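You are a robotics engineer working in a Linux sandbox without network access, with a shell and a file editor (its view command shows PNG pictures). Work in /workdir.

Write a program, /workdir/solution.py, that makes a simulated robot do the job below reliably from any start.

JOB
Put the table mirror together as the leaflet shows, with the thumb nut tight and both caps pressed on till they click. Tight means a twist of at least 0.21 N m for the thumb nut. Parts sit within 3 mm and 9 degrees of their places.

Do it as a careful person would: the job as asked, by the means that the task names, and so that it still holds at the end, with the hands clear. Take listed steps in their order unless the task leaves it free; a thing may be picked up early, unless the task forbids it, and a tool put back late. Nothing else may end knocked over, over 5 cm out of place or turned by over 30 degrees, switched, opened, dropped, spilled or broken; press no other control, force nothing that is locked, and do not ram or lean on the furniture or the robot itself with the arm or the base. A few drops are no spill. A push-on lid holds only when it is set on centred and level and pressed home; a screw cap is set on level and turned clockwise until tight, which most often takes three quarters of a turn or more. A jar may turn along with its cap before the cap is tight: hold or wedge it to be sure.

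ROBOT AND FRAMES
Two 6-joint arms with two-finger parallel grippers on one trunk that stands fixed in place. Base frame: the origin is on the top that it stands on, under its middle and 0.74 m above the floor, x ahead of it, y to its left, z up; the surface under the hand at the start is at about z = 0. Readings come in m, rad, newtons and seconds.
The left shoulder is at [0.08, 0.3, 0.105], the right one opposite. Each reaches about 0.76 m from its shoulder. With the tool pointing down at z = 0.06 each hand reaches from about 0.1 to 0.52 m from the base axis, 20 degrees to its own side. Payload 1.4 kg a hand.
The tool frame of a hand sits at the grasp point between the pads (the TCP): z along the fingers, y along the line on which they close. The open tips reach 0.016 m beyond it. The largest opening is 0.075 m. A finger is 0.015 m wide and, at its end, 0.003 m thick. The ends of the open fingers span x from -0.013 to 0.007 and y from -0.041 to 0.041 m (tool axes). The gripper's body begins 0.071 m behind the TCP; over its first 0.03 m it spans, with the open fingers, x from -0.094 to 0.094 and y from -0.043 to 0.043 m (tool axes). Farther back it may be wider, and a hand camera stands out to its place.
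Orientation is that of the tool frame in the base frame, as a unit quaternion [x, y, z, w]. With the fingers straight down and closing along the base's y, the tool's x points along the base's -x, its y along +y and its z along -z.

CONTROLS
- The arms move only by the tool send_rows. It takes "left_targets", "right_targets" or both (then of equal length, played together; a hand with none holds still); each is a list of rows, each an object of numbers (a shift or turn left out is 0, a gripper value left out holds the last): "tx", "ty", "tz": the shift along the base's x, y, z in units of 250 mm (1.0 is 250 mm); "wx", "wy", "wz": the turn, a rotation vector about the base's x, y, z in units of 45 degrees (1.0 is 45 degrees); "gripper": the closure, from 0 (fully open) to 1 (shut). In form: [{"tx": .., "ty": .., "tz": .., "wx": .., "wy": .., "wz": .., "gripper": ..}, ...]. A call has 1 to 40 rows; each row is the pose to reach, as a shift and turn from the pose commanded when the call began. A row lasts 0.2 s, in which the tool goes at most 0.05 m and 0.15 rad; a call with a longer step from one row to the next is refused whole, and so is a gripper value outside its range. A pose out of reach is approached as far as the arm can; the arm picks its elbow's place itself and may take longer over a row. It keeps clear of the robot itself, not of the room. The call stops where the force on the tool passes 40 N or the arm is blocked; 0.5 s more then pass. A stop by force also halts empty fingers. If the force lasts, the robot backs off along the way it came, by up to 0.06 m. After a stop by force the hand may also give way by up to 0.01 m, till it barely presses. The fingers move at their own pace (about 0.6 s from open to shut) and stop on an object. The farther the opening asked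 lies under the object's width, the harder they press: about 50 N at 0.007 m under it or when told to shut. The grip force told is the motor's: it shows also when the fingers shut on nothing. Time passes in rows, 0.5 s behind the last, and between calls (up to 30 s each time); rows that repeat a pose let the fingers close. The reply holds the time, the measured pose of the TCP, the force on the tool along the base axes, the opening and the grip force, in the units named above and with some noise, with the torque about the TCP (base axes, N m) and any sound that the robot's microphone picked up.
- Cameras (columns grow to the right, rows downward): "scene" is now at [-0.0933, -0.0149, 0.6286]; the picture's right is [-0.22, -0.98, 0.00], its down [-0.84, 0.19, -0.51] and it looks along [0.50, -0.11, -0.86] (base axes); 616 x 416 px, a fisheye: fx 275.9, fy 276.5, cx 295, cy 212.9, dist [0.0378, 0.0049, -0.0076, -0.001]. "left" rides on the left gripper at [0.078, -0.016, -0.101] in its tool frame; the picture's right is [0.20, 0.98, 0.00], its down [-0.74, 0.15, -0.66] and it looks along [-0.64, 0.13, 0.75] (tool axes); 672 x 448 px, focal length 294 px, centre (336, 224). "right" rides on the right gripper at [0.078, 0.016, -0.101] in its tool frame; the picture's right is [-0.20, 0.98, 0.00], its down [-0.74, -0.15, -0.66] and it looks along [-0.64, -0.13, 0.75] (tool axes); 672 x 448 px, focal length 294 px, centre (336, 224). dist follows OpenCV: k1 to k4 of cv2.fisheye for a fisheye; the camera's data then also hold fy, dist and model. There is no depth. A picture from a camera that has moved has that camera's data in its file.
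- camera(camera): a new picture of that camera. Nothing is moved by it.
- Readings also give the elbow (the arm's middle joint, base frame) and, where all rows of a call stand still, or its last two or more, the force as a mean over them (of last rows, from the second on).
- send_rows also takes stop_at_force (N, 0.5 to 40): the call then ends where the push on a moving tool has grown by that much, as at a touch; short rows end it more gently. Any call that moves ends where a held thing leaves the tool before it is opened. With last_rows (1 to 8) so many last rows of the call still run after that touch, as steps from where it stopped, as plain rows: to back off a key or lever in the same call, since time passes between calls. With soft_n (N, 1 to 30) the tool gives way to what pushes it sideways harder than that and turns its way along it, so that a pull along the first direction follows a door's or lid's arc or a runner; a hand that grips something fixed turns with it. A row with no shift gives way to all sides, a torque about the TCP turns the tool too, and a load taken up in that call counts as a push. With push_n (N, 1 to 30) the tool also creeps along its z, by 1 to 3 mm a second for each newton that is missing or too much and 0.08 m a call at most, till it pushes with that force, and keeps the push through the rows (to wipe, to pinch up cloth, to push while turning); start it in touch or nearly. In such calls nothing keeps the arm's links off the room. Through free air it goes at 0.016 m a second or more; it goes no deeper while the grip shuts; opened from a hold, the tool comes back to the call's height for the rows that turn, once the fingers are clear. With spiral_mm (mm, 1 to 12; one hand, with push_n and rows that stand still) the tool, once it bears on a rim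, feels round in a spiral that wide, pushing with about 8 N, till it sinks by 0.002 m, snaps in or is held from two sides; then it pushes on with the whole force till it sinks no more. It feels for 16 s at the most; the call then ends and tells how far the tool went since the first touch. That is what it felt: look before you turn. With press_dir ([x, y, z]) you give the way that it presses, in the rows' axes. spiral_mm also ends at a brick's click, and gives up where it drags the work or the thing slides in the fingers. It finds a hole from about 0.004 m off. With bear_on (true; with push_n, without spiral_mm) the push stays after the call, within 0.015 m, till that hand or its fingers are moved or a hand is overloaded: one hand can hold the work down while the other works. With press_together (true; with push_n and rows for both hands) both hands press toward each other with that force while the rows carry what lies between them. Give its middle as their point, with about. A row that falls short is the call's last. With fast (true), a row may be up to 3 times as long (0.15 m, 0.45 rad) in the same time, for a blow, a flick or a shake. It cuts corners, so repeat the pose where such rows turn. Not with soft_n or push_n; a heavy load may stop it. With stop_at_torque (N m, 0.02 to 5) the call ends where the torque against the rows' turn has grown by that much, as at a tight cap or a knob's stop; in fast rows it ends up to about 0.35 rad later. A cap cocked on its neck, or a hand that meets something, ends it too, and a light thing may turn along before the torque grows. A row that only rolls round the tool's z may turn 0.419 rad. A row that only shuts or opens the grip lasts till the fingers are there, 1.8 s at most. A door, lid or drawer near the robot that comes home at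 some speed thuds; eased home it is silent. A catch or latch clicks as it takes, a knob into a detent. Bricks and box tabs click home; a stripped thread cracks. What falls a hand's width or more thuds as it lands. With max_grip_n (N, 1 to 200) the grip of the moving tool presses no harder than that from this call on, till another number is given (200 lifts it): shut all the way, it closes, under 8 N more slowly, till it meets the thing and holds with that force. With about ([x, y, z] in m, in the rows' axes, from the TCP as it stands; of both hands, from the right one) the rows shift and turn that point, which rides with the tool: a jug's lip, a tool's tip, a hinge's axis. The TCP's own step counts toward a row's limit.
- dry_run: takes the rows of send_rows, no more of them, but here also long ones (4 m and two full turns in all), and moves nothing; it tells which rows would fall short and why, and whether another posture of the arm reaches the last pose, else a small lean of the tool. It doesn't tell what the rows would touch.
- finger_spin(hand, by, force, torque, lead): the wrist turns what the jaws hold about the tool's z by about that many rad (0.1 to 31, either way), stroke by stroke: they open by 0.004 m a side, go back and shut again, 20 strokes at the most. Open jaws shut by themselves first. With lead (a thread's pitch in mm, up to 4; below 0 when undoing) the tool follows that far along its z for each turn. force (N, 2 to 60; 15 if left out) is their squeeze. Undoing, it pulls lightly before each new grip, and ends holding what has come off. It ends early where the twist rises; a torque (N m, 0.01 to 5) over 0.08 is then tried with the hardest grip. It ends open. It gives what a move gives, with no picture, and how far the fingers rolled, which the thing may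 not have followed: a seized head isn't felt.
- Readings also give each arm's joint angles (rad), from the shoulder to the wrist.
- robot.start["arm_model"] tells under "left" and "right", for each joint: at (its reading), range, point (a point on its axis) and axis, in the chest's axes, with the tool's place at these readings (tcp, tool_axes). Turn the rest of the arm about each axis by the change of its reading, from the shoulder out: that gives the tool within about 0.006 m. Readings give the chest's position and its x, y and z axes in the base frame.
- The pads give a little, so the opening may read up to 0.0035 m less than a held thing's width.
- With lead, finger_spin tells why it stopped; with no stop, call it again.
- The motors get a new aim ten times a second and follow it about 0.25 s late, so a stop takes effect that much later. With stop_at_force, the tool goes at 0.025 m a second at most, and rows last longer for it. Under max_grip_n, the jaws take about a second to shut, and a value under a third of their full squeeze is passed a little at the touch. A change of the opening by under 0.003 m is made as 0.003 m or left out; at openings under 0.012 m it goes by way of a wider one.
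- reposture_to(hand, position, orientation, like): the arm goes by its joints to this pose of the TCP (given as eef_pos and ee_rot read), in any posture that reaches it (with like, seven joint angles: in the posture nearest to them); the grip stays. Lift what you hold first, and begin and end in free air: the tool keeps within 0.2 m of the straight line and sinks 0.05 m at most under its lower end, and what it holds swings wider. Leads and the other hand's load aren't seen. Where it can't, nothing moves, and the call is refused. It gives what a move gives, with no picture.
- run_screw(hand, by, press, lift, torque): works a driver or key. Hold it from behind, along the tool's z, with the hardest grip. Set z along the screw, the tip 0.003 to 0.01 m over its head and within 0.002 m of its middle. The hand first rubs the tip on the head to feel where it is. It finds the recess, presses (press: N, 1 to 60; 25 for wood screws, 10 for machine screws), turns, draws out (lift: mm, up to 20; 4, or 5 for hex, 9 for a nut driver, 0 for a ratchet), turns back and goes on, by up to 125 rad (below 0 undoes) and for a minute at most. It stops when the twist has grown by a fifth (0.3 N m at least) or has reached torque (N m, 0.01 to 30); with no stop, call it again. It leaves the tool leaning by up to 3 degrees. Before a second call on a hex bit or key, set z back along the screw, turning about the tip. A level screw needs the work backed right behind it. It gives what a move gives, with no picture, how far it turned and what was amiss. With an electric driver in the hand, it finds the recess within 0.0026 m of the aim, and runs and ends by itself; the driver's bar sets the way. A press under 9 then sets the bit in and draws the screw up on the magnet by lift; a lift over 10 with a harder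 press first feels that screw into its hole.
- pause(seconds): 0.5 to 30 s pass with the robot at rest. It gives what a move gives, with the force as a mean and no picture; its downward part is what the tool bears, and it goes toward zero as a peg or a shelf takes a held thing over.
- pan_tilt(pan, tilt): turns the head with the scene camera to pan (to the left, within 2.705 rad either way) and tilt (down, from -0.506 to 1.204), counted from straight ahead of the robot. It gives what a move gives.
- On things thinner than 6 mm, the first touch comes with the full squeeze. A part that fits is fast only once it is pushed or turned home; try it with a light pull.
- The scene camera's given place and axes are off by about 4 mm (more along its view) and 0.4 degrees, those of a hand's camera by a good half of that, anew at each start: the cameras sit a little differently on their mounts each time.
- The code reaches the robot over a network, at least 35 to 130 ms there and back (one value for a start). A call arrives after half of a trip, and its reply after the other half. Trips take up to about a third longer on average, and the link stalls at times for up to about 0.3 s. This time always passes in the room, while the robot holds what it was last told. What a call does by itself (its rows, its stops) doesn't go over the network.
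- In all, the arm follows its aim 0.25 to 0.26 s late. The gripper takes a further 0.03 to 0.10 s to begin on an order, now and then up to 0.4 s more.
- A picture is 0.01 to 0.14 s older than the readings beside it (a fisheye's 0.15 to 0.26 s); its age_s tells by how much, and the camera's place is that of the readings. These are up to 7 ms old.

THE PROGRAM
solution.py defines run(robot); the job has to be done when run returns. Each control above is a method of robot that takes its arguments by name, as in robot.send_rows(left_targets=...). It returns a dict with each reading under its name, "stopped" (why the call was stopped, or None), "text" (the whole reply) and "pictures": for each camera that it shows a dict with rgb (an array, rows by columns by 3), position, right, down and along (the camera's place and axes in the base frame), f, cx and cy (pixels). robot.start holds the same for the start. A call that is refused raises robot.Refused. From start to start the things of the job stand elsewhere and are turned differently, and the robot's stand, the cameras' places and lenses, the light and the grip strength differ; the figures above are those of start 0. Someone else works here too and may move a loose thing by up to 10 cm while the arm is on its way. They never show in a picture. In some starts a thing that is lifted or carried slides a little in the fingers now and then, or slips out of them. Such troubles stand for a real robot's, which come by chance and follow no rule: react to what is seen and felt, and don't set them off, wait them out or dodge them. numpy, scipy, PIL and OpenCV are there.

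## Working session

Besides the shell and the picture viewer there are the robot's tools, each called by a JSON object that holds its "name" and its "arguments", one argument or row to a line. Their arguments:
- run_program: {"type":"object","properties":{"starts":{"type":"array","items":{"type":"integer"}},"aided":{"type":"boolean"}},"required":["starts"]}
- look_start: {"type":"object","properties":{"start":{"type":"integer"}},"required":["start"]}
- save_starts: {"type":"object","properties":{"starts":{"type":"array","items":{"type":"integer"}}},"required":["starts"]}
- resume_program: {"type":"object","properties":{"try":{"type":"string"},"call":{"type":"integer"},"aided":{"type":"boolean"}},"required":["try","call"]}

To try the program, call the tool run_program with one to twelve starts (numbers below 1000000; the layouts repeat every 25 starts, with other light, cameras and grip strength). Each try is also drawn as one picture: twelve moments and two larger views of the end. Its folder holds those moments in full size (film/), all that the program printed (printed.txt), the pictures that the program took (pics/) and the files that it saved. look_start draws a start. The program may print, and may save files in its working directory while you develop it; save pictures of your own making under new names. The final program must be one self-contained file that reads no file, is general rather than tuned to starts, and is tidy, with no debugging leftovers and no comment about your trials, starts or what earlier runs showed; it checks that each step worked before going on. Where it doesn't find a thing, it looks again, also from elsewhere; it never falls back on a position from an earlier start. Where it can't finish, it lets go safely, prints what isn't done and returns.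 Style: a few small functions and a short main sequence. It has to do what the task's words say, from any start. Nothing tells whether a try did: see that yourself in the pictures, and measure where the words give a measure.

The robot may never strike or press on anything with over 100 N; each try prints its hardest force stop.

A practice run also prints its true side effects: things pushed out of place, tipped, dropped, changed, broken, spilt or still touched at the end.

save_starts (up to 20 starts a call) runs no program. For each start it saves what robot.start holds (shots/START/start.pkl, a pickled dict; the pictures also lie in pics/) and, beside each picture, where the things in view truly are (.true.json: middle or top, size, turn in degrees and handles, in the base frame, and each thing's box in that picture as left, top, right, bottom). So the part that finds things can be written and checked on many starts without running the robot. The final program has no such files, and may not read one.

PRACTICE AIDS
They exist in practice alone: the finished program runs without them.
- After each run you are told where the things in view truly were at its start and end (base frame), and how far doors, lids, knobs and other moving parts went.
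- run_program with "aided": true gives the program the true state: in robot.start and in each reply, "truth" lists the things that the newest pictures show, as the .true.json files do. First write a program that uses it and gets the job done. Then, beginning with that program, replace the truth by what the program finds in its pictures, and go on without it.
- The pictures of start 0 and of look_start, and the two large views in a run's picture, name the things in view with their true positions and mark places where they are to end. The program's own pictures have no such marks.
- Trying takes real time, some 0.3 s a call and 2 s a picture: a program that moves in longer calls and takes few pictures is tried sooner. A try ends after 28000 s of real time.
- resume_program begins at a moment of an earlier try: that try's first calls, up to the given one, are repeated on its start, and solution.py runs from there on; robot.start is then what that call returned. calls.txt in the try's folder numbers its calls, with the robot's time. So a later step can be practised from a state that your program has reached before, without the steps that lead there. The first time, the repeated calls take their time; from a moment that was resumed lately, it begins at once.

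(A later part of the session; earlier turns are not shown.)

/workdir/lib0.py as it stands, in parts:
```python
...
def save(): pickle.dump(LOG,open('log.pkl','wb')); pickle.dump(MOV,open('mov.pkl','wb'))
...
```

```bash
cd /workdir; cat src/h_plan.py src/i_skills.py
```

```text
# ---------------------------------------------------------------- planning

class Room:
    """Height map of what stands on the table, grown cell by cell so that balls can be looked up."""

    CELL, CORNER, SIZE = 2.5 * MM, np.array([-0.35, -0.8]), (540, 640)

    def __init__(self, world, poses):
        self.arms = world.arms
        heights = world.walls.copy()
        for name, pose in poses.items():
            points = carry(pose, shape_of(name).points)
            np.maximum.at(heights, self.cells(points), (points[:, 2] / MM).astype(np.int16))
        maps, kernels = [heights], [cv2.getStructuringElement(k, (3, 3)) for k in (cv2.MORPH_CROSS, cv2.MORPH_RECT)]
        for k in range(28):
            maps.append(cv2.dilate(maps[-1], kernels[k % 2]))
        self.maps = np.array(maps)

    @classmethod
    def cells(cls, points):
        cells = np.clip(np.round((points[..., :2] - cls.CORNER) / cls.CELL), 0, np.array(cls.SIZE) - 1).astype(int)
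        return cells[..., 0], cells[..., 1]

    @classmethod
    def walls(cls, leaflet, places):
        """Bars the space behind the leaflet, and all that is not near a place where work is done."""
        inside = np.ones(cls.SIZE, np.uint8)
        cv2.fillConvexPoly(inside, cv2.convexHull(np.int32(np.c_[cls.cells(places)[::-1]])), 0)
        barred = cv2.distanceTransform(inside, cv2.DIST_L2, 5) * cls.CELL > 0.12
        grid = np.moveaxis(np.indices(cls.SIZE), 0, -1) * cls.CELL + cls.CORNER
        return (barred | ((grid - leaflet[:2, 3]) @ leaflet[:2, 1] > 0.1)).astype(np.int16) * 1000

    def above(self, points, radii):
        """Height of balls over what is under or beside them."""
        growth = np.clip(np.ceil(radii / self.CELL - 0.01), 0, len(self.maps) - 1).astype(int)
        return points[..., 2] - self.maps[(growth, *self.cells(points))] * MM

    def free(self, arm, angles, margin, opening, load=None, other=None):
        """Which postures keep this margin to the room, and are clear of the robot itself."""
        margin = np.reshape(margin, (-1, 1))
        points = [(FINGER_POINTS + Y * width / 2) * [1, sign, 1] for width in np.ravel(opening) for sign in (-1, 1)]
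        points = carry(arm.tool_at(angles), np.vstack(points + ([] if load is None else [load])))
        middles, radii = arm.balls(angles)
        free = (self.above(points, margin) > margin - 2 * MM).all(1)
        free &= (self.above(middles[:, 4:], radii[4:] + margin) > radii[4:] + margin).all(1)
        partner = self.arms[SIDES[arm.side == "left"]]
        fixed = np.r_[np.column_stack(partner.balls(partner.angles() if other is None else other)), MAST]
        middles, radii = np.hstack([middles, points[:, ::12]]), np.r_[radii, np.full(len(points[0, ::12]), 0.005)]
        gaps = cdist(middles.reshape(-1, 3), fixed[:, :3]) - fixed[:, 3]
        free &= (gaps.min(1).reshape(len(angles), -1) > radii + 0.012 + margin).all(1)
        own = norm(middles[:, 16:, None] - middles[:, None, :6], axis=-1).min(2) - radii[0] - radii[16:]
        return free & (own > 0.004).all(1) & (arm.room_to_move(angles) > 0.035)

    def route(self, arm, goal, opening, load):
        """Joint waypoints from the arm's posture to the goal."""
        ends = np.array([arm.angles(), goal])
        tips = arm.tool_at(ends)[:, :3, 3]

        def free(angles):
            away = cdist(arm.tool_at(angles)[:, :3, 3], tips).min(1)
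            return self.free(arm, angles, np.clip(0.3 * away, 2 * MM, 14 * MM), opening, load) | (away < 8 * MM)

        def joined(a, b):
            return free(np.linspace(a, b, int(norm((b - a) * REACH) / 0.008) + 3)[1:-1]).all()

        rng = np.random.default_rng(0)
        if joined(*ends):
            return [goal]
        for width in (0.15, 0.3, 0.5, 0.8):
            nodes = ends[0] + np.diff(ends, axis=0) * rng.uniform(-0.2, 1.2, (700, 1)).clip(0, 1)
            nodes += rng.normal(size=nodes.shape) * width * rng.uniform(0.2, 1, (700, 1))
            nodes = np.r_[ends, nodes[free(nodes)][:150]]
            costs, sound = cdist(nodes * REACH, nodes * REACH) ** 1.2 + 0.02, set()
            costs[0, 1] = costs[1, 0] = 0
            for _ in range(120):
                before, path = dijkstra(costs, indices=1, return_predecessors=True)[1], [0]
                while before[path[-1]] >= 0:
                    path.append(before[path[-1]])
                legs = [leg for leg in zip(path, path[1:]) if leg not in sound]
                for a, b in legs:
                    if joined(nodes[a], nodes[b]):
                        sound.add((a, b))
                    else:
                        costs[a, b] = costs[b, a] = 0
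                if len(path) > 1 and sound.issuperset(legs):
                    return list(nodes[path[1:]])
        raise Trouble(f"no free way for the {arm.side} arm")


def grasps(name, height, yaws, pitches, x=0, back=0):
    """Tool poses in a part's frame, by style and by the part's symmetry; x and height are the pads'."""
    turns = spin(np.arange(shape_of(name).symmetry) * 2 * np.pi / shape_of(name).symmetry)
    return [turns @ frame(np.array([x, 0, height]) * MM, Z * yaw * DEG) @ spin(np.pi - pitch * DEG, Y)
            @ frame(-Z * (8 + back) * MM) for yaw in yaws for pitch in pitches]


GRASPS = {name: np.array(styles) for name, styles in {
    "foot": grasps("foot", 50, range(0, 180, 20), (0, 20, 35)),
    "column": grasps("column", 33, [15], (0, 15, 30, 45)),
    "crossbar": grasps("crossbar", 9.5, [0], (0, 12, 24, 36, -15, -30))
    + grasps("crossbar", 18, range(0, 360, 90), (0, 20, 40), x=80),
    "nut": grasps("nut", 11, [15], (0, 20, 35, 45)),
    "post": grasps("post", 42, [0, 90], (0, 15, 25, 35, 45, -20, -35)),
    "mirror": grasps("mirror", 0, [0], (0, 15, 25, 35, 45, -20, -35), back=8)
    + grasps("mirror", 0, [0], (25, 40, 55, -30), back=35),
    "cap": grasps("cap", 10, [0], (15, 22, 30, 38, 45, -20, -32)),
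}.items()}
FIT_STYLES = {"crossbar": 6, "nut": 1}  # their other grasps only serve to bring them nearer
WIDTH = {"foot": 10, "column": 25.5, "crossbar": 23, "nut": 29, "post": 16, "mirror": 12.6, "cap": 22.8}
# The steps in the leaflet's order: the part's seat on the foot (x, z), and how far it travels into it.
SEATS = {"column": (0, 16, 71), "crossbar": (0, 66, 21), "nut": (0, 75.7, 11.3),
         "post 1": (80, 75.7, 22), "post 2": (-80, 75.7, 22), "mirror": (0, 160.7, 22),
         "cap 1": (80, 164, 13.5), "cap 2": (-80, 164, 13.5)}
LIFT = {"post": 28, "mirror": 22}
HOVER = 10 * MM
EXITS = np.array([(0, 0, -1), (0.6, 0, -0.8), (1, 0, -0.2), (-0.6, 0, -0.8)])


def kind(name):
    return name.split()[0]


def seat_of(step):
    return frame(np.array([SEATS[step][0], 0, SEATS[step][1]]) * MM)


def gape(name):
    """How far the fingers open beside a part."""
    return (WIDTH[kind(name)] + 20) * MM


def effort(arm, tools, lift, room=None, name=None, other=None):
    """How awkward it is to hold the tool at these poses and straight above; infinite where it can't be."""
    low, high = arm.solve(tools), arm.solve(frame(Z * lift) @ tools)
    leeway = np.minimum(arm.room_to_move(low), arm.room_to_move(high))
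    cost = np.where(leeway > 0.07, 0.06 / np.clip(leeway - 0.04, 0.01, 0.4), np.inf)
    cost += 1.5 * norm(tools[..., :2, 3] - arm.pivots[0, :2], axis=-1) + 0.3 * (1 + tools[..., 2, 2])
    cost += 0.3 * (tools[..., 2, 0] > 0.1)
    fine = np.isfinite(cost)
    if room and fine.any():
        openings = WIDTH[kind(name)] * MM, gape(name)
        cost[fine] += np.where(room.free(arm, low[fine], 0, openings, other=other)
                               & room.free(arm, high[fine], 0, openings[0], other=other), 0, np.inf)
    return cost


def efforts(world, name, poses, lift, room=None):
    """Effort of holding a part at these poses, by arm and style of grasp."""
    tools = poses[..., None, None, :, :] @ GRASPS[kind(name)]
    return np.stack([effort(arm, tools, lift, room, name, PARK).min(-1) for arm in world.arms.values()], -2)


def seat_efforts(world, step, seats, room=None):
    cost = efforts(world, step, seats, SEATS[step][2] * MM + HOVER, room)
    cost[..., FIT_STYLES.get(step, 99):] = np.inf
    return cost


def pick_efforts(world, name, poses, room):
    return efforts(world, name, poses, LIFT.get(kind(name), 12) * MM, room)


def least(costs):
    return costs.min((-1, -2))


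def spots(world, name, poses):
    """Poses on the table, on a grid, in which a part would stand clear of these others."""
    turns = np.arange(0, 360 / shape_of(name).symmetry, 15 if name == "foot" else 30) * DEG
    places = frame(np.mgrid[0.1:0.5:0.025, -0.35:0.36:0.025, 0:1].reshape(3, -1, 1).transpose(1, 2, 0), Z * turns[:, None])
    places, room = places.reshape(-1, 4, 4), Room(world, poses)
    points = carry(places, shape_of(name).points[::12])
    bases = np.array([arm.pivots[0, :2] for arm in world.arms.values()] + [(0, 0)])
    apart = cdist(points[..., :2].reshape(-1, 2), bases).reshape(len(places), -1, 3).min(1) > (0.11, 0.11, 0.06)
    return places[apart.all(1) & (room.above(points * [1, 1, 0], np.array(0.012)) >= 0).all(1)]


def choose_site(world):
    """Where the foot should stand so that every step is within easy reach."""
    poses = world.poses()
    foot = poses.pop("foot")
    sites = np.r_[[foot], spots(world, "foot", poses)]
    picks = {name: pick_efforts(world, name, pose, Room(world, world.poses(name)))
             for name, pose in world.poses().items() if kind(name) in GRASPS}

    def step_cost(step, sites, room=None):
        seat = seat_efforts(world, step, sites @ seat_of(step), room)
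        direct = np.min([least(seat + pick) for name, pick in picks.items() if kind(name) == kind(step)], 0)
        return direct if kind(step) in LIFT else np.minimum(direct, least(seat) + 2.5)

    costs = np.zeros(len(sites))
    for step in reversed(SEATS):
        live = np.isfinite(costs)
        costs[live] += step_cost(step, sites[live]) if live.any() else 0
    costs[0] -= 2
    ranked = []
    for k in np.argsort(costs)[:min(np.isfinite(costs).sum(), 60)]:
        cost, scene = 0, dict(poses)
        if k:
            cost = 0.5 + least(picks["foot"] + pick_efforts(world, "foot", sites[k], Room(world, scene)))
        scene["foot"] = sites[k]
        for step in SEATS:
            if np.isfinite(cost):
                del scene[step]
                cost += step_cost(step, sites[k], Room(world, scene))
                scene[step] = sites[k] @ seat_of(step)
        ranked += [(cost, k)] * bool(np.isfinite(cost))
        if len(ranked) == 4:
            break
    if not ranked:
        raise Trouble("no place on the table suits all steps")
    return sites[min(ranked)[1]]


PARK = np.array([0, -0.55, 1.95, 1.35, np.pi / 2, 0])


# ---------------------------------------------------------------- handling

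def doorway(world, arm, tool, name):
    """A pose from which the open hand can go straight to a grasp, and to which it can withdraw."""
    room = Room(world, world.poses(name))
    whole = Room(world, world.poses())
    for margin, depth in itertools.product((0.012, 0.006, 0.002), (0.04, 0.055, 0.07, 0.085, 0.1)):
        for way in np.r_[EXITS, [tool[2, :3]]]:
            path = arm.solve(line(tool, tool @ frame(way * depth), 0.008))
            if (arm.room_to_move(path).min() > 0.06 and room.free(arm, path, 2 * MM, gape(name)).all()
                    and whole.free(arm, path, 2 * MM, gape(name)).all()
                    and whole.free(arm, path[-1:], margin, [0, gape(name), OPEN]).all()):
                return tool @ frame(way * depth)
    return tool @ frame(-Z * 0.03)


def best_tool(world, arm, name, style, pose, lift, room):
    tools = pose @ GRASPS[kind(name)][style]
    return tools[np.argmin(effort(arm, tools, lift, room, name))]


def pick(world, arm, name, style, again=2):
    belief = world.belief
    lift = LIFT.get(kind(name), 12) * MM

    def grasp():
        return best_tool(world, arm, name, style, belief.pose(name), lift, Room(world, world.poses(name)))

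    door = doorway(world, arm, grasp(), name)
    world.travel(arm, arm.solve(door), OPEN)
    if world.look(arm.side)[name] is False and again:
        world.travel(arm, PARK)
        world.look("scene")
        relocate(world, name)
        return pick(world, arm, name, style, again - 1)
    tool = grasp()
    door = doorway(world, arm, tool, name)
    if norm(unframe(inv(door) @ belief.pose(arm.side)) * [1, 1, 1, 0.05, 0.05, 0.05]) > 0.004:
        world.travel(arm, arm.solve(door), OPEN)
        world.look(arm.side)
    hold = inv(belief.pose(name)) @ grasp()
    world.grip(arm, gape(name))
    world.glide(arm, frame(Z * 0.001) @ belief.pose(name) @ hold)
    for _ in range(4):
        world.look(arm.side)
        error = unframe(inv(belief.pose(arm.side)) @ belief.pose(name) @ hold)
        log('pick err', error)
        if norm(error[:3]) < 0.9 * MM and norm(error[3:]) < 1.5 * DEG:
            break
        world.glide(arm, belief.pose(name) @ hold)
    world.grip(arm, 0)
    log('width', arm.opening)
    belief.attach(name, arm.side)
    arm.held = name
    belief.loosen(name, spread([0.5, 2, 0.5], [3, 1, 3]), hold)
    belief.insist(name, arm.side, hold @ frame(*np.split(unframe(inv(hold) @ inv(belief.value[name])) * [1, 0, 1, 0, 1, 0], 2)), spread([9, 0.2, 9], [0.5, 9, 0.5]))
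    world.look(arm.side)
    log('in hand', unframe(belief.value[name] @ hold))
    world.glide(arm, frame(Z * lift) @ belief.pose(arm.side), pace=0.008)
    belief.loosen(name, spread([0.5, 0.1, 0.5], [0.3, 1.5, 0.3]), hold)
    world.look(arm.side)
    log('in hand', unframe(belief.value[name] @ hold))
```

```bash
cd /workdir; cat build.py dev.py exp.py
```

```text
import sys,glob
src=''.join(open(f).read() for f in sorted(glob.glob('/workdir/src/[a-z]_*.py')))
open('/workdir/core.py','w').write(src.rstrip()+'\n')
if len(sys.argv)>1:
    extra='' if sys.argv[1]=='final' else '\n\n'+''.join(open('/workdir/'+f).read()+'\n' for f in sys.argv[1:])
    open('/workdir/solution.py','w').write(src.rstrip()+'\n'+extra)
import pickle,time
from PIL import Image
np.set_printoptions(precision=2,suppress=True,linewidth=170)
def truth_objs(truth):
    out={}; posts=[]; cnt={}
    for t in truth:
        n=t['name'].split()[-1]; c=np.array(t['centre'],float); R=Z*t['yaw']*DEG
        if n!='mirror': c[2]=0.008 if n=='post' else 0
        else: c[2]=0.080; out['rack']=frame([c[0],c[1],0],R)
        if n=='post': posts.append(c); Rp=R
        if n in('post','cap'): cnt[n]=cnt.get(n,0)+1; n=f'{n} {cnt[n]}'
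        out[n]=frame(c,R)
    if len(posts)==2: out['holder']=frame([*np.mean(posts,0)[:2],0],Rp)
    return out
def overlay(view,names=None,sc=2,extra={}):
    im=cv2.resize(view.rgb.astype(np.uint8),None,fx=sc,fy=sc,interpolation=cv2.INTER_CUBIC)
    for n,T in {**view.things,**extra}.items():
        if n.split()[0] in('palm','finger') or (names and n not in names): continue
        P,N,rim=view.outline(n,T)
        for u,r in zip(view.project(carry(T,P)),rim):
            x,y=((u+0.5)*sc-0.5).round().astype(int); cv2.rectangle(im,(x,y),(x+(sc>2),y+(sc>2)),(0,255,0) if r else (255,0,255),-1)
    return im
def from_truth(w,things,noise=None):
    b=w.belief
    for n,T in truth_objs(things).items():
        sy=shape_of(n).symmetry; s=spread([3,3,0.1],[0.1,0.1,{12:10,4:30}.get(sy,3)])
        if n.startswith('post'): s=spread([3,3,0.3],[2,2,3])
        if n=='mirror': s=spread([3,3,0.3],[1.5,0.3,3])
        b.define(n,T,s); w.parts.append(n)
    places=np.array([T[:3,3] for T in w.poses().values()]+[a.start_tool[:3,3] for a in w.arms.values()]+[(-0.1,0.35,0),(-0.1,-0.35,0)])
    w.walls=Room.walls(b.pose('leaflet'),places)
import threading,os,sys
T00=time.time()
def watchdog(sec):
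    def bye(): print('WATCHDOG',flush=True); os._exit(1)
    t=threading.Timer(sec,bye); t.daemon=True; t.start()
def log(*a):
    out=[]
    for x in a:
        if isinstance(x,np.ndarray) and x.shape==(6,): x=(x*np.r_[[1e3]*3,[1/DEG]*3]).round(1)
        out.append(x)
    print(f'[{Proxy.n}]',*out,flush=True)
class Proxy:
    n=0
    def __init__(s,robot): s.r=robot; s.start=robot.start; s.Refused=robot.Refused; s.truth=None
    def __getattr__(s,k):
        f=getattr(s.r,k)
        def g(**kw):
            o=f(**kw); Proxy.n+=1
            if o.get('truth'): s.truth=o['truth']
            if k!='camera': s.last=o
            t=o.get('text','')
            if k not in('camera','dry_run'):
                extra=[l for l in t.split('\n') if l and not re.match(r'(t|left_.*|right_.*|chest.*|head.*|truth.*):',l) and 'joints allow' not in l]
                if o.get('stopped') or extra: log(k,'STOP' if o.get('stopped') else '',o.get('stopped') or '',' | '.join(extra)[:600])
            return o
        return g
def state(w):
    b=w.belief
    return dict(n=Proxy.n,b=(b.value,b.parent,b.rows,b.cov),w={k:v for k,v in w.__dict__.items() if k not in('robot','belief','arms','last_view','last')},arms={s:{k:v for k,v in a.__dict__.items() if k!='belief'} for s,a in w.arms.items()})
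def checkpoint(w,label,**extra):
    import gzip; pickle.dump({**state(w),**extra},gzip.open(f'ck_{label}.pkl','wb',1)); log('CHECKPOINT',label)
def restore(robot,path):
    import gzip; d=pickle.load(gzip.open(path)); w=World.__new__(World); w.__dict__.update(d['w']); w.robot=robot; b=w.belief=Belief(); b.value,b.parent,b.rows,b.cov=d['b']; w.arms={}
    for s,v in d['arms'].items(): a=Arm.__new__(Arm); a.__dict__.update(v); a.belief=b; w.arms[s]=b.arms[s]=a
    Proxy.n=d['n']; w.extra=d
    if robot:
        q=[a.q for a in w.arms.values()]
        if 'left_eef_pos' in robot.start: w.take(robot.start)
        log('restored',[((a.q-x)*1e3).round().tolist() for a,x in zip(w.arms.values(),q)])
    return w
_look,_measure=World.look,World.measure
def measure_(w,view,name):
    r=_measure(w,view,name)
    if r is not None and hasattr(w,'notes'): w.notes.append(f"{'' if r else '!'}{name[:3]}{name[-1] if ' ' in name else ''} {w.last[0]:.2f}/{w.last[1]}")
    return r
def look_(w,camera):
    w.notes=[]; r=_look(w,camera); log('look',camera[0],' '.join(w.notes))
    cv2.imwrite(f'ov_{Proxy.n:03d}.jpg',overlay(w.last_view)[::-1 if camera!='scene' else 1,::-1 if camera!='scene' else 1,::-1],[1,88]); return r
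World.look,World.measure=look_,measure_

_follow=World.follow
def follow_(w,arm,path,*a,**k):
    a0,h0,p0=arm.angles(),arm.heading.copy(),arm.pressed.copy(); r=_follow(w,arm,path,*a,**k)
    with open('mov.txt','a') as f: f.write(repr(dict(n=Proxy.n,side=arm.side,press=bool(k.get('press') or p0.any()),a0=a0.round(5).tolist(),goal=np.round(path[-1],5).tolist(),a1=arm.angles().round(5).tolist(),h0=h0.tolist(),h1=arm.heading.tolist(),fr=arm.friction(a0).round(5).tolist(),F=r[arm.side+'_ft_force'],M=r[arm.side+'_moment']))+'\n')
    return r
World.follow=follow_
def relocate(w,name):
    TO=truth_objs(w.robot.truth); b=w.belief
    c=[T for n,T in TO.items() if kind(n)==kind(name) and all(norm((T-b.pose(o))[:3,3])>0.015 for o in w.parts if o!=name and kind(o)==kind(n))]
    T=min(c,key=lambda T:norm((T-b.pose(name))[:3,3])); log('RELOCATE',name,unframe(T)); b.define(name,T,spread([3,3,0.1],[0.1,0.1,3]))
def option(w,name,costs):
    a,k=np.unravel_index(costs.argmin(),costs.shape); log(name,SIDES[a],'style',k,costs.min()); return w.arms[SIDES[a]],k
def goal_of(w,arm,name,target):
    b=w.belief; now=b.pose(name); n=shape_of(name).symmetry; yaw=unframe(inv(target)@now)[5]
    if n<12: yaw=round(yaw*n/2/np.pi)*2*np.pi/n
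    return target@spin(yaw)
def steer(w,arm,name,target,tol=0.3,n=6):
    b=w.belief
    for i in range(n):
        b.loosen(name,spread(0.1,0.1)); w.look(arm.side); g=goal_of(w,arm,name,target()); e=unframe(inv(g)@b.pose(name))
        log('steer',e,'sd',np.sqrt(np.diag(b.doubt('foot',name))))
        if norm(e[:2])<tol*MM and abs(e[2])<1.2*MM and norm(e[3:])<1*DEG or i==n-1: break
        w.glide(arm,g@inv(b.relate(arm.side,name)[0]))
def release(w,arm,name,parent,pose,sigma):
    b=w.belief; w.grip(arm,gape(name)); arm.held=None
    b.define(name,pose,sigma,parent); door=doorway(w,arm,b.pose(arm.side),name); w.glide(arm,door); w.look(arm.side)
def begin(robot):
    w=World(robot); b=w.belief; from_truth(w,robot.start['truth'])
    for side,arm in w.arms.items():
        v=w.view(side,robot.start['pictures'][side]); v.things={}; log('hand',w.measure(v,'hand '+side),w.last[:2])
    for side,arm in w.arms.items():
        w.travel(arm,PARK); log('park',(arm.angles()-PARK).round(4).tolist())
    for side,arm in w.arms.items():
        for k in (1,-1,1,-1,1,0): w.follow(arm,[PARK+k*0.025])
        log('drag',arm.drag.round(2).tolist())
    w.look('scene')
    return w
def fetch(w,name,step=None):
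    b=w.belief; step=step or name; seat=lambda:b.pose('foot')@seat_of(step); room=Room(w,w.poses(name))
    arm,k=option(w,name,pick_efforts(w,name,b.pose(name),room)+seat_efforts(w,step,seat(),room))
    for a in w.arms.values():
        if a is not arm and norm(a.angles()-PARK)>0.1: w.travel(a,PARK)
    pick(w,arm,name,k); top=SEATS[step][2]*MM
    tool=best_tool(w,arm,name,k,seat(),top+HOVER,room); w.travel(arm,arm.solve(frame(Z*(top+HOVER))@tool))
    b.loosen('foot',spread([1,1,0],[0,0,1]))
    steer(w,arm,name,lambda:frame(Z*(top+0.003))@seat())
    checkpoint(w,step.replace(' ','')+'_above'); return arm
def descend(w,arm,name,step,zs):
    b=w.belief; g=goal_of(w,arm,name,b.pose('foot')@seat_of(step))
    for z in zs:
        z=z*MM; w.glide(arm,frame(Z*z)@g@inv(b.relate(arm.side,name)[0]),pace=0.004,press=True); e=unframe(inv(g)@b.pose(name)); log('insert',round(z*1e3),e,w.robot.last[arm.side+'_ft_force'])
        if e[2]-z>0.006: break
    w.look(arm.side); log('seen',unframe(inv(goal_of(w,arm,name,b.pose('foot')@seat_of(step)))@b.pose(name)))

def rest(w,arm,name,step):
    b=w.belief; n=shape_of(name).symmetry; pose=inv(b.pose('foot'))@goal_of(w,arm,name,b.pose('foot')@seat_of(step))
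    b.loosen('foot',spread([2,2,0],[0,0,2]))
    release(w,arm,name,'foot',pose,spread(0.4,[0.5,0.5,1 if n<12 else 5])); log('rest',unframe(inv(pose)@b.value[name]))
def move_foot(w):
    b=w.belief; site=choose_site(w); log('site',unframe(site))
    room=Room(w,w.poses('foot'))
    arm,k=option(w,'foot',pick_efforts(w,'foot',b.pose('foot'),room)+pick_efforts(w,'foot',site,room))
    pick(w,arm,'foot',k)
    tool=best_tool(w,arm,'foot',k,site,0.012,room); w.travel(arm,arm.solve(frame(Z*0.012)@tool))
    steer(w,arm,'foot',lambda:frame(Z*0.005)@site,2,2)
    w.glide(arm,frame(-Z*0.002)@goal_of(w,arm,'foot',site)@inv(b.relate(arm.side,'foot')[0]),pace=0.003); e=unframe(b.pose('foot')); log('down',e)
    release(w,arm,'foot',None,frame(e[:3]*[1,1,0],Z*e[5]),spread([2,2,0.1],[0.1,0.1,2]))
    checkpoint(w,'foot')
```

```bash
cd /workdir; cat exp4.py exp5.py ovs.py
```

```text
def target(w,step):
    b=w.belief
    if step=='mirror':
        p,q=(carry(b.pose(n),np.array([[0,0,0.085]]))[0] for n in ('post 1','post 2')); d=p-q
        p,q=(carry(b.pose(n),np.array([[0,0,0.102]]))[0] for n in ('post 1','post 2')); d=p-q
        return frame((p+q)/2-Z*0.017,Z*np.arctan2(d[1],d[0]))
    if kind(step)=='cap':
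        return b.pose(step.replace('cap','post'))@frame(Z*0.0885)
    return b.pose('crossbar')@inv(seat_of('crossbar'))@seat_of(step)
def fetch2(w,name,step,hover=3):
    b=w.belief; seat=lambda:target(w,step); room=Room(w,w.poses(name))
    arm,k=option(w,name,pick_efforts(w,name,b.pose(name),room)+seat_efforts(w,step,seat(),room))
    for a in w.arms.values():
        if a is not arm and norm(a.angles()-PARK)>0.1: w.travel(a,PARK)
    pick(w,arm,name,k); top=SEATS[step][2]*MM
    tool=best_tool(w,arm,name,k,seat(),top+HOVER,room); w.travel(arm,arm.solve(frame(Z*(top+HOVER))@tool))
    b.loosen('foot',spread([1,1,0],[0,0,1]))
    steer(w,arm,name,lambda:frame(Z*(top+hover*MM))@seat(),0.5,5)
    checkpoint(w,step.replace(' ','')+'_above'); return arm
def descend2(w,arm,name,step,zs):
    b=w.belief; g=goal_of(w,arm,name,target(w,step))
    for z in zs:
        z=z*MM; w.glide(arm,frame(Z*z)@g@inv(b.relate(arm.side,name)[0]),pace=0.004,press=True); e=unframe(inv(g)@b.pose(name)); log('insert',round(z*1e3),e,w.robot.last[arm.side+'_ft_force'])
        if e[2]-z>0.007: break
    w.look(arm.side); log('seen',unframe(inv(goal_of(w,arm,name,target(w,step)))@b.pose(name))); return e[2]<0.004
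def rest2(w,arm,name,step):
    b=w.belief; pose=inv(b.pose('crossbar'))@goal_of(w,arm,name,target(w,step))
    b.loosen('foot',spread([2,2,0],[0,0,2]))
    release(w,arm,name,'crossbar',pose,spread([0.6,0.6,2],[2,2,2])); log('rest',unframe(inv(pose)@b.value[name]))
    checkpoint(w,step.replace(' ','')+'_in')
def tighten(w,arm,a,c,h):
    b=w.belief; robot=w.robot
    seat=lambda:b.pose('foot')@seat_of('nut'); G=GRASPS['nut'][0][0]
    def turn(hs,ys,step=0.12,**k):
        P=[]
        for h0,h1,a,c in zip(hs,hs[1:],ys,ys[1:]):
            n=int(abs(c-a)/step)+2; P+=list(seat()@frame(Z*np.linspace(h0,h1,n)[1:,None],Z*np.linspace(a,c,n)[1:,None])@G)
        r=w.follow(arm,arm.solve(np.array(P)),**k); log('turn',round(c/DEG),unframe(inv(seat())@b.pose(arm.side)@inv(G)),r[arm.side+'_ft_force'],r[arm.side+'_moment'],r[arm.side+'_grip_width']); return r
    def relook():
        e=unframe(inv(b.pose('foot'))@b.pose(arm.side)@inv(G))
        b.define('nut',frame(b.value['nut'][2,3]*Z,e[5]*Z),spread([0.2,0.2,1],[0.5,0.5,4]),'foot'); b.loosen('foot',spread([2,2,0],[0,0,4])); b.loosen('crossbar',spread(0,[0,0,3]))
        w.look(arm.side); n=unframe(inv(seat())@b.pose('nut')); log('nut',n,'foot',unframe(b.pose('foot')),'bar',unframe(b.value['crossbar'])); return n
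    for i in range(6):
        w.grip(arm,0)
        r=turn([h,h-0.005,h-0.0054],[a,a,c],press=True,stop_at_torque=0.12)
        y=unframe(inv(seat())@b.pose(arm.side)@inv(G))[5]
        turn([h,h],[y,y],opening=gape('nut'))
        n=relook(); h=n[2]
        if r['stopped']: break
        turn([h,h],[c,a])
    a=n[5]+round((-30*DEG-n[5])/(30*DEG))*30*DEG
    turn([h,h],[y,a]); log('j6',arm.q[5]); w.grip(arm,0); checkpoint(w,'snug',a=a,h=h)
    for k in range(25):
        d=0.005+0.0003*k; r=turn([h-d,h-d],[a,a-2*DEG],press=True); a-=2*DEG
        if r['right_moment'][2]>0.42: break
    y=unframe(inv(seat())@b.pose(arm.side)@inv(G))[5]
    turn([h,h],[y,y],opening=gape('nut')); relook()
    w.glide(arm,doorway(w,arm,b.pose(arm.side),'nut')); w.look(arm.side); checkpoint(w,'nut_done')
def run(robot):
    watchdog(600); robot=Proxy(robot); w=restore(robot,'/workdir/runs/017_start0/ck_post2_in.pkl'); b=w.belief
    for n in ('cap 1','cap 2'):
        arm=fetch2(w,n,n)
        g=goal_of(w,arm,n,target(w,n)); tool=g@inv(b.relate(arm.side,n)[0]); q=arm.solve(tool)
        r=w.glide(arm,frame(Z*0.004)@tool,pace=0.004,press=True); log('on',unframe(inv(g)@b.pose(n)),r[arm.side+'_ft_force'])
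        for F in (0,4,8,12,16,20,24):
            r=w.follow(arm,[q+arm.give(q,F)],press=True); log('F',F,unframe(inv(g)@b.pose(n)),r[arm.side+'_ft_force'],r[arm.side+'_moment'],[k for k in r if k[:4] not in('left','righ')])
            if 'click' in r['text'] or r['stopped']: break
        b.loosen('foot',spread([1,1,0.3],[1,1,1])); b.loosen(n,spread(1,2)); w.look(arm.side); log('seen',unframe(inv(goal_of(w,arm,n,target(w,n)))@b.pose(n)),'foot',unframe(b.pose('foot')))
        r=w.follow(arm,[arm.angles()]); log('relax',unframe(inv(g)@b.pose(n)),r[arm.side+'_ft_force'])
        rest2(w,arm,n,n)
import sys,glob
from PIL import Image,ImageDraw
run=glob.glob(f'/workdir/runs/{sys.argv[1]}*')[0]; ns=sys.argv[2].split(','); crop=eval(sys.argv[3]) if len(sys.argv)>3 else (300,150,1044,850); sc=float(sys.argv[4]) if len(sys.argv)>4 else 1
w,h=int((crop[2]-crop[0])*sc),int((crop[3]-crop[1])*sc); nc=max(1,min(len(ns),1600//w))
im=Image.new('RGB',(w*nc,h*((len(ns)-1)//nc+1)))
for k,n in enumerate(ns):
    a=Image.open(f'{run}/ov_{int(n):03d}.jpg').crop(crop).resize((w,h),Image.BICUBIC); ImageDraw.Draw(a).text((3,3),n,fill='yellow'); im.paste(a,(w*(k%nc),h*(k//nc)))
im.save('/tmp/a.png')
```

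```bash
cd /workdir; cat runs/020_start0/printed.txt | cut -c1-260; ls runs/020_start0 runs/020_start0/film
```

```text
[309] restored [[0.0, -2.0, 1.0, 0.0, 1.0, -1.0], [-1.0, 0.0, -0.0, 0.0, -0.0, -1.0]]
[309] cap 1 right style 1 1.736830728336457
[312] look r rac 0.91/82 !mir 0.00/38 cap1 0.88/150
[315] look r rac 0.93/67 cap1 0.84/178
[315] pick err [0.8 0.7 2.2 0.1 0.2 0.1]
[317] look r rac 0.96/69 cap1 0.86/175
[317] pick err [1.2 0.3 0.  0.1 0.1 0.1]
[319] look r rac 0.94/68 cap1 0.86/173
[319] pick err [ 1.6  0.1 -0.   0.1  0.3  0.2]
[321] look r rac 0.96/72 cap1 0.88/169
[321] pick err [ 1.5  0.1 -0.1 -0.   0.3 -0.2]
[323] width 0.0216
[324] look r rac 0.93/66 cap1 0.92/108
[324] in hand [ 0.2 -0.1  0.6  0.1  0.7  0. ]
[326] look r rac 0.86/66 cap1 0.93/109
[326] in hand [ 0.3 -0.1  0.5  0.1  1.1  0.1]
[328] look r pos1 0.90/87 foo 0.89/191 cro 0.84/163 cap1 0.79/108 pos2 0.88/56 col 0.91/38 nut 0.78/37
[328] steer [-1.6 -2.3 10.6  0.   0.2 -0.7] sd [0.8 0.3 0.6 0.4 0.7 0.5]
[330] look r pos1 0.91/145 foo 0.80/200 cro 0.79/151 cap1 0.85/107 pos2 0.85/82 col 0.90/37 !nut 0.68/37
[330] steer [-0.5  0.7 -0.1  0.1  0.   0. ] sd [0.7 0.3 0.5 0.4 0.5 0.5]
[332] look r pos1 0.92/76 foo 0.89/196 cro 0.84/153 pos2 0.84/81 cap1 0.87/107 col 0.95/38 nut 0.75/37
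[332] steer [ 1.   0.   0.   0.  -0.2 -0. ] sd [0.6 0.2 0.4 0.4 0.4 0.4]
[334] look r pos1 0.87/149 foo 0.93/204 cro 0.92/151 cap1 0.87/108 pos2 0.83/82 col 0.93/38 nut 0.81/37
[334] steer [-0.2 -0.6 -0.3 -0.1  0.  -0. ] sd [0.5 0.2 0.4 0.3 0.4 0.4]
[336] look r pos1 0.91/146 foo 0.90/207 cro 0.78/237 cap1 0.87/108 pos2 0.83/118 col 0.91/37 nut 0.72/38
[336] steer [-0.6  2.6 -0.4  0.4  0.3  0.1] sd [0.5 0.2 0.4 0.3 0.3 0.4]
[336] CHECKPOINT cap1_above
[337] on [ 1.5 -2.1 11.3 -0.9 -1.8 -0.4] [-0.9, -1.2, 7.1]
[338] F 0 [ 2.5 -3.5 10.4 -1.4 -2.5 -0.4] [-1.4, -0.9, 10.6] [-0.17, -0.03, -0.08] ['stopped', 'text', 't', 'chest position', 'chest axes', 'head pan, tilt', 'truth', 'pictures']
[339] F 4 [ 1.6 -4.4  9.5 -1.6 -2.3 -0.4] [-0.4, -1.6, 15.4] [-0.06, -0.05, -0.03] ['stopped', 'text', 't', 'chest position', 'chest axes', 'head pan, tilt', 'truth', 'pictures']
[340] F 8 [ 0.9 -4.6  9.2 -1.7 -2.1 -0.5] [-0.4, -2.5, 14.9] [-0.07, -0.03, -0.02] ['stopped', 'text', 't', 'chest position', 'chest axes', 'head pan, tilt', 'truth', 'pictures']
[341] F 12 [-0.3 -4.3  7.8 -1.6 -1.8 -0.3] [-3.4, -2.0, 20.2] [-0.08, -0.07, -0.08] ['stopped', 'text', 't', 'chest position', 'chest axes', 'head pan, tilt', 'truth', 'pictures']
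[342] F 16 [-1.8 -3.6  6.5 -1.4 -1.4 -0.3] [-2.2, -2.3, 22.7] [-0.03, -0.07, -0.06] ['stopped', 'text', 't', 'chest position', 'chest axes', 'head pan, tilt', 'truth', 'pictures']
[343] F 20 [-3.4 -3.6  5.9 -1.4 -1.  -0.5] [-1.9, -2.8, 26.7] [-0.03, -0.1, -0.09] ['stopped', 'text', 't', 'chest position', 'chest axes', 'head pan, tilt', 'truth', 'pictures']
[344] F 24 [-4.8 -3.6  5.7 -1.4 -0.6 -0.5] [-3.0, -2.4, 28.2] [-0.02, -0.1, -0.05] ['stopped', 'text', 't', 'chest position', 'chest axes', 'head pan, tilt', 'truth', 'pictures']
[345] look r !pos1 0.27/111 !foo 0.14/227 !cro 0.45/106 !pos2 0.53/49 cap1 0.87/109 !nut 0.32/39
[345] seen [-4.9 -3.6  5.7 -1.5 -0.6 -0.6] foot [120.6 -76.1  -0.1   0.1   0.1  88.4]
[346] send_rows   heard: snap
[346] relax [-4.  -3.1  4.2 -1.  -0.9 -0.5] [-0.7, 0.2, -2.3]
[349] look r pos1 1.00/77 foo 0.96/147 cro 0.75/132 pos2 0.80/186 cap1 0.82/151 col 0.93/38 !nut 0.71/33
[349] rest [ 0.4 -0.2  4.8 -0.   1.5 -0.9]
[349] CHECKPOINT cap1_in
[349] cap 2 right style 2 1.3332839937961316
[351] look r rac 0.87/142 !mir 0.61/73 cap2 0.90/150
[354] look r rac 0.87/158 cap2 0.87/168 mir 0.94/58
[354] pick err [ 1.6  1.3  2.1 -0.1  0.2 -0.5]
[356] look r rac 0.85/88 cap2 0.86/164 mir 0.89/57
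[356] pick err [ 0.5 -0.8  0.2 -0.1  0.2  0. ]
[358] look r rac 0.91/88 cap2 0.86/162 mir 0.92/56
[358] pick err [ 0.4 -0.6  0.2 -0.   0.  -0.1]
[359] width 0.022
[360] look r rac 0.88/44 cap2 0.91/112 mir 0.88/35
[360] in hand [ 0.  -0.   0.2  0.1  0.8 -0. ]
[362] look r rac 0.97/43 cap2 0.94/112 mir 1.00/34
[362] in hand [ 0.1 -0.   0.1  0.1  1.3  0. ]
[364] look r cro 0.86/22 pos2 0.87/151 hol 0.91/87 cap2 0.88/111
[364] steer [ 2.1 -0.3  6.6 -0.3  0.2  0.7] sd [0.3 0.9 0.6 0.7 0.4 0.6]
[366] look r pos2 0.65/101 hol 0.91/87 cap2 0.85/112
[366] steer [ 0.6  1.1  2.1  0.4 -0.2  0. ] sd [0.3 0.8 0.5 0.5 0.4 0.6]
[368] look r cro 0.78/22 !pos2 0.55/93 hol 0.92/101 cap2 0.87/114
[368] steer [-0.7 -0.4  0.2 -0.2  0.2 -0.1] sd [0.3 0.7 0.5 0.4 0.4 0.5]
[370] look r cro 0.79/23 !pos2 0.64/94 hol 0.91/98 cap2 0.87/114
[370] steer [-0.3  0.1 -0.2 -0.1  0.   0. ] sd [0.3 0.6 0.4 0.4 0.3 0.5]
[370] CHECKPOINT cap2_above
[371] on [-0.3  3.3 12.7  1.6 -0.1  0.1] [-0.2, 1.6, 5.5]
[372] F 0 [-0.3  4.6 12.7  2.5 -0.2  0.2] [-0.1, 1.3, 6.2] [-0.11, 0.02, -0.07] ['stopped', 'text', 't', 'chest position', 'chest axes', 'head pan, tilt', 'truth', 'pictures']
[373] F 4 [-0.4  4.5 12.1  2.4 -0.2  0.2] [-1.3, -0.2, 10.8] [-0.1, 0.11, 0.0] ['stopped', 'text', 't', 'chest position', 'chest axes', 'head pan, tilt', 'truth', 'pictures']
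[374] F 8 [-0.9  4.  11.1  2.2 -0.   0.2] [-0.8, -1.9, 14.0] [-0.18, 0.12, 0.02] ['stopped', 'text', 't', 'chest position', 'chest axes', 'head pan, tilt', 'truth', 'pictures']
[375] F 12 [-1.4  2.7  8.   1.3  0.2  0.3] [-1.2, -1.2, 19.2] [-0.25, 0.16, 0.0] ['stopped', 'text', 't', 'chest position', 'chest axes', 'head pan, tilt', 'truth', 'pictures']
[376] F 16 [-1.9  0.4  4.1  0.6  0.4  0.2] [-1.4, -0.5, 20.9] [-0.2, 0.13, 0.02] ['stopped', 'text', 't', 'chest position', 'chest axes', 'head pan, tilt', 'truth', 'pictures']
[377] F 20 [-2.  -0.9  2.6  0.2  0.4  0.4] [-1.0, -0.2, 22.3] [-0.21, 0.13, 0.0] ['stopped', 'text', 't', 'chest position', 'chest axes', 'head pan, tilt', 'truth', 'pictures']
[378] F 24 [-2.2 -1.5  0.2 -0.2  0.5  0.4] [-1.3, 0.1, 24.8] [-0.23, 0.17, -0.02] ['stopped', 'text', 't', 'chest position', 'chest axes', 'head pan, tilt', 'truth', 'pictures']
[379] look r !cro 0.57/40 pos2 0.74/101 !hol 0.06/118 cap2 0.87/89
[379] seen [  0.4   4.   -0.8 -11.9   0.5  -1.8] foot [118.6 -76.    0.1   1.3  -0.5  91.2]
[380] relax [-0.1  1.7  9.7 -8.4  0.  -0.1] [0.0, 0.9, 1.4]
[381] send_rows   heard: thud
[383] look r cro 0.80/40 pos2 0.97/97 hol 0.91/120 !cap2 0.28/145
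[383] rest [ 0. -0.  0. -0.  0. -0.]
[383] CHECKPOINT cap2_in
runs/020_start0:
calls.txt
ck_cap1_above.pkl
ck_cap1_in.pkl
ck_cap2_above.pkl
ck_cap2_in.pkl
film
film.png
mov.txt
ov_312.jpg
ov_315.jpg
ov_317.jpg
ov_319.jpg
ov_321.jpg
ov_324.jpg
ov_326.jpg
ov_328.jpg
ov_330.jpg
ov_332.jpg
ov_334.jpg
ov_336.jpg
ov_345.jpg
ov_349.jpg
ov_351.jpg
ov_354.jpg
ov_356.jpg
ov_358.jpg
ov_360.jpg
ov_362.jpg
ov_364.jpg
ov_366.jpg
ov_368.jpg
ov_370.jpg
ov_379.jpg
ov_383.jpg
pics
printed.txt
solution.py

runs/020_start0/film:
00_500s.png
01_500s.png
02_530s.png
03_530s.png
04_530s.png
05_560s.png
06_560s.png
07_590s.png
08_590s.png
09_590s.png
10_598s.png
11_598s.png
```

View /workdir/start0/pics/000_scene.png

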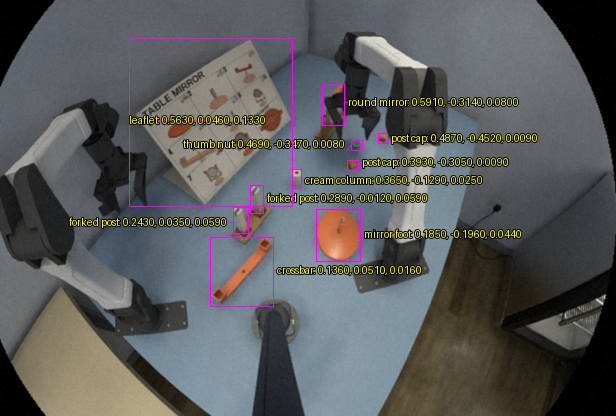

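```bash
cd /workdir; python ovs.py 020 334,336,345,349,370,379 "(400,200,1000,800)" 0.85
```

```text
(no output)
```

View /tmp/a.png

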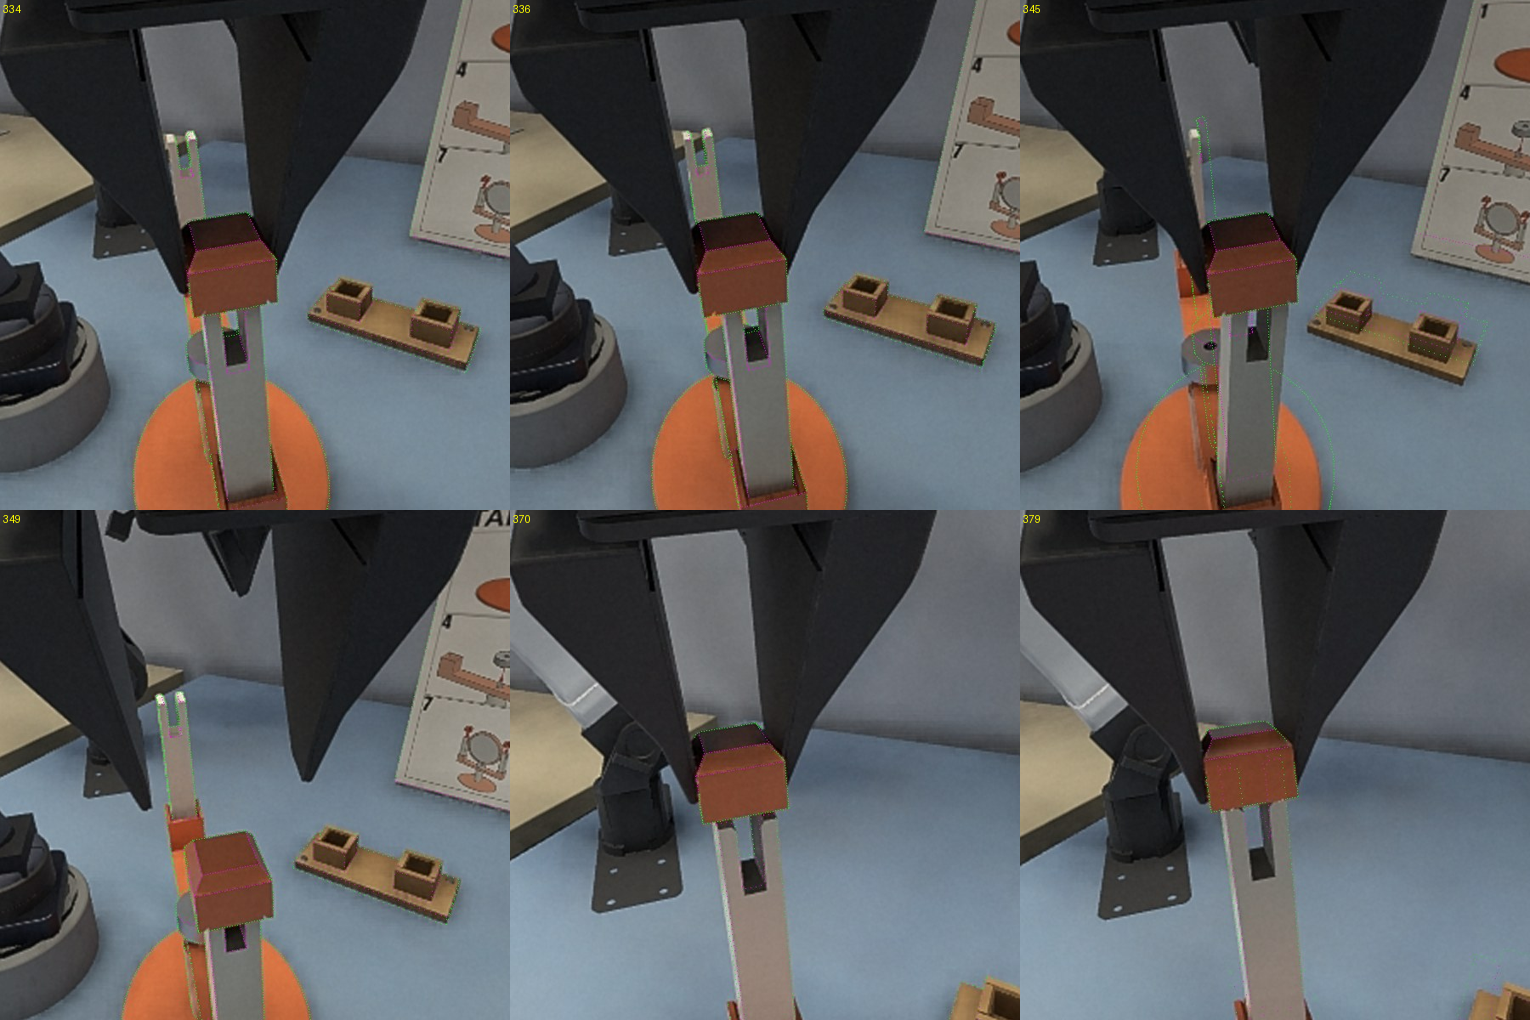

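```bash
cd /workdir; ls runs/020_start0/pics | head -40; python - <<'E'
from PIL import Image
import glob
fs=sorted(glob.glob('/workdir/runs/020_start0/pics/*right.png')); print(len(fs))
sel=[fs[i] for i in (7,13,20,21,23,25)]
im=Image.new('RGB',(1500,1000))
for k,f in enumerate(sel):
    a=Image.open(f).rotate(180).crop((285,200,410,325)).resize((500,500),Image.BICUBIC); im.paste(a,(500*(k%3),500*(k//3)))
im.save('/tmp/a.png')
E
```

```text
359_left.json
359_left.png
362_right.json
362_right.png
365_right.json
365_right.png
367_right.json
367_right.png
369_right.json
369_right.png
371_right.json
371_right.png
374_right.json
374_right.png
376_right.json
376_right.png
379_right.json
379_right.png
381_right.json
381_right.png
383_right.json
383_right.png
385_right.json
385_right.png
387_right.json
387_right.png
396_right.json
396_right.png
400_right.json
400_right.png
403_right.json
403_right.png
406_right.json
406_right.png
408_right.json
408_right.png
410_right.json
410_right.png
412_right.json
412_right.png
26
```

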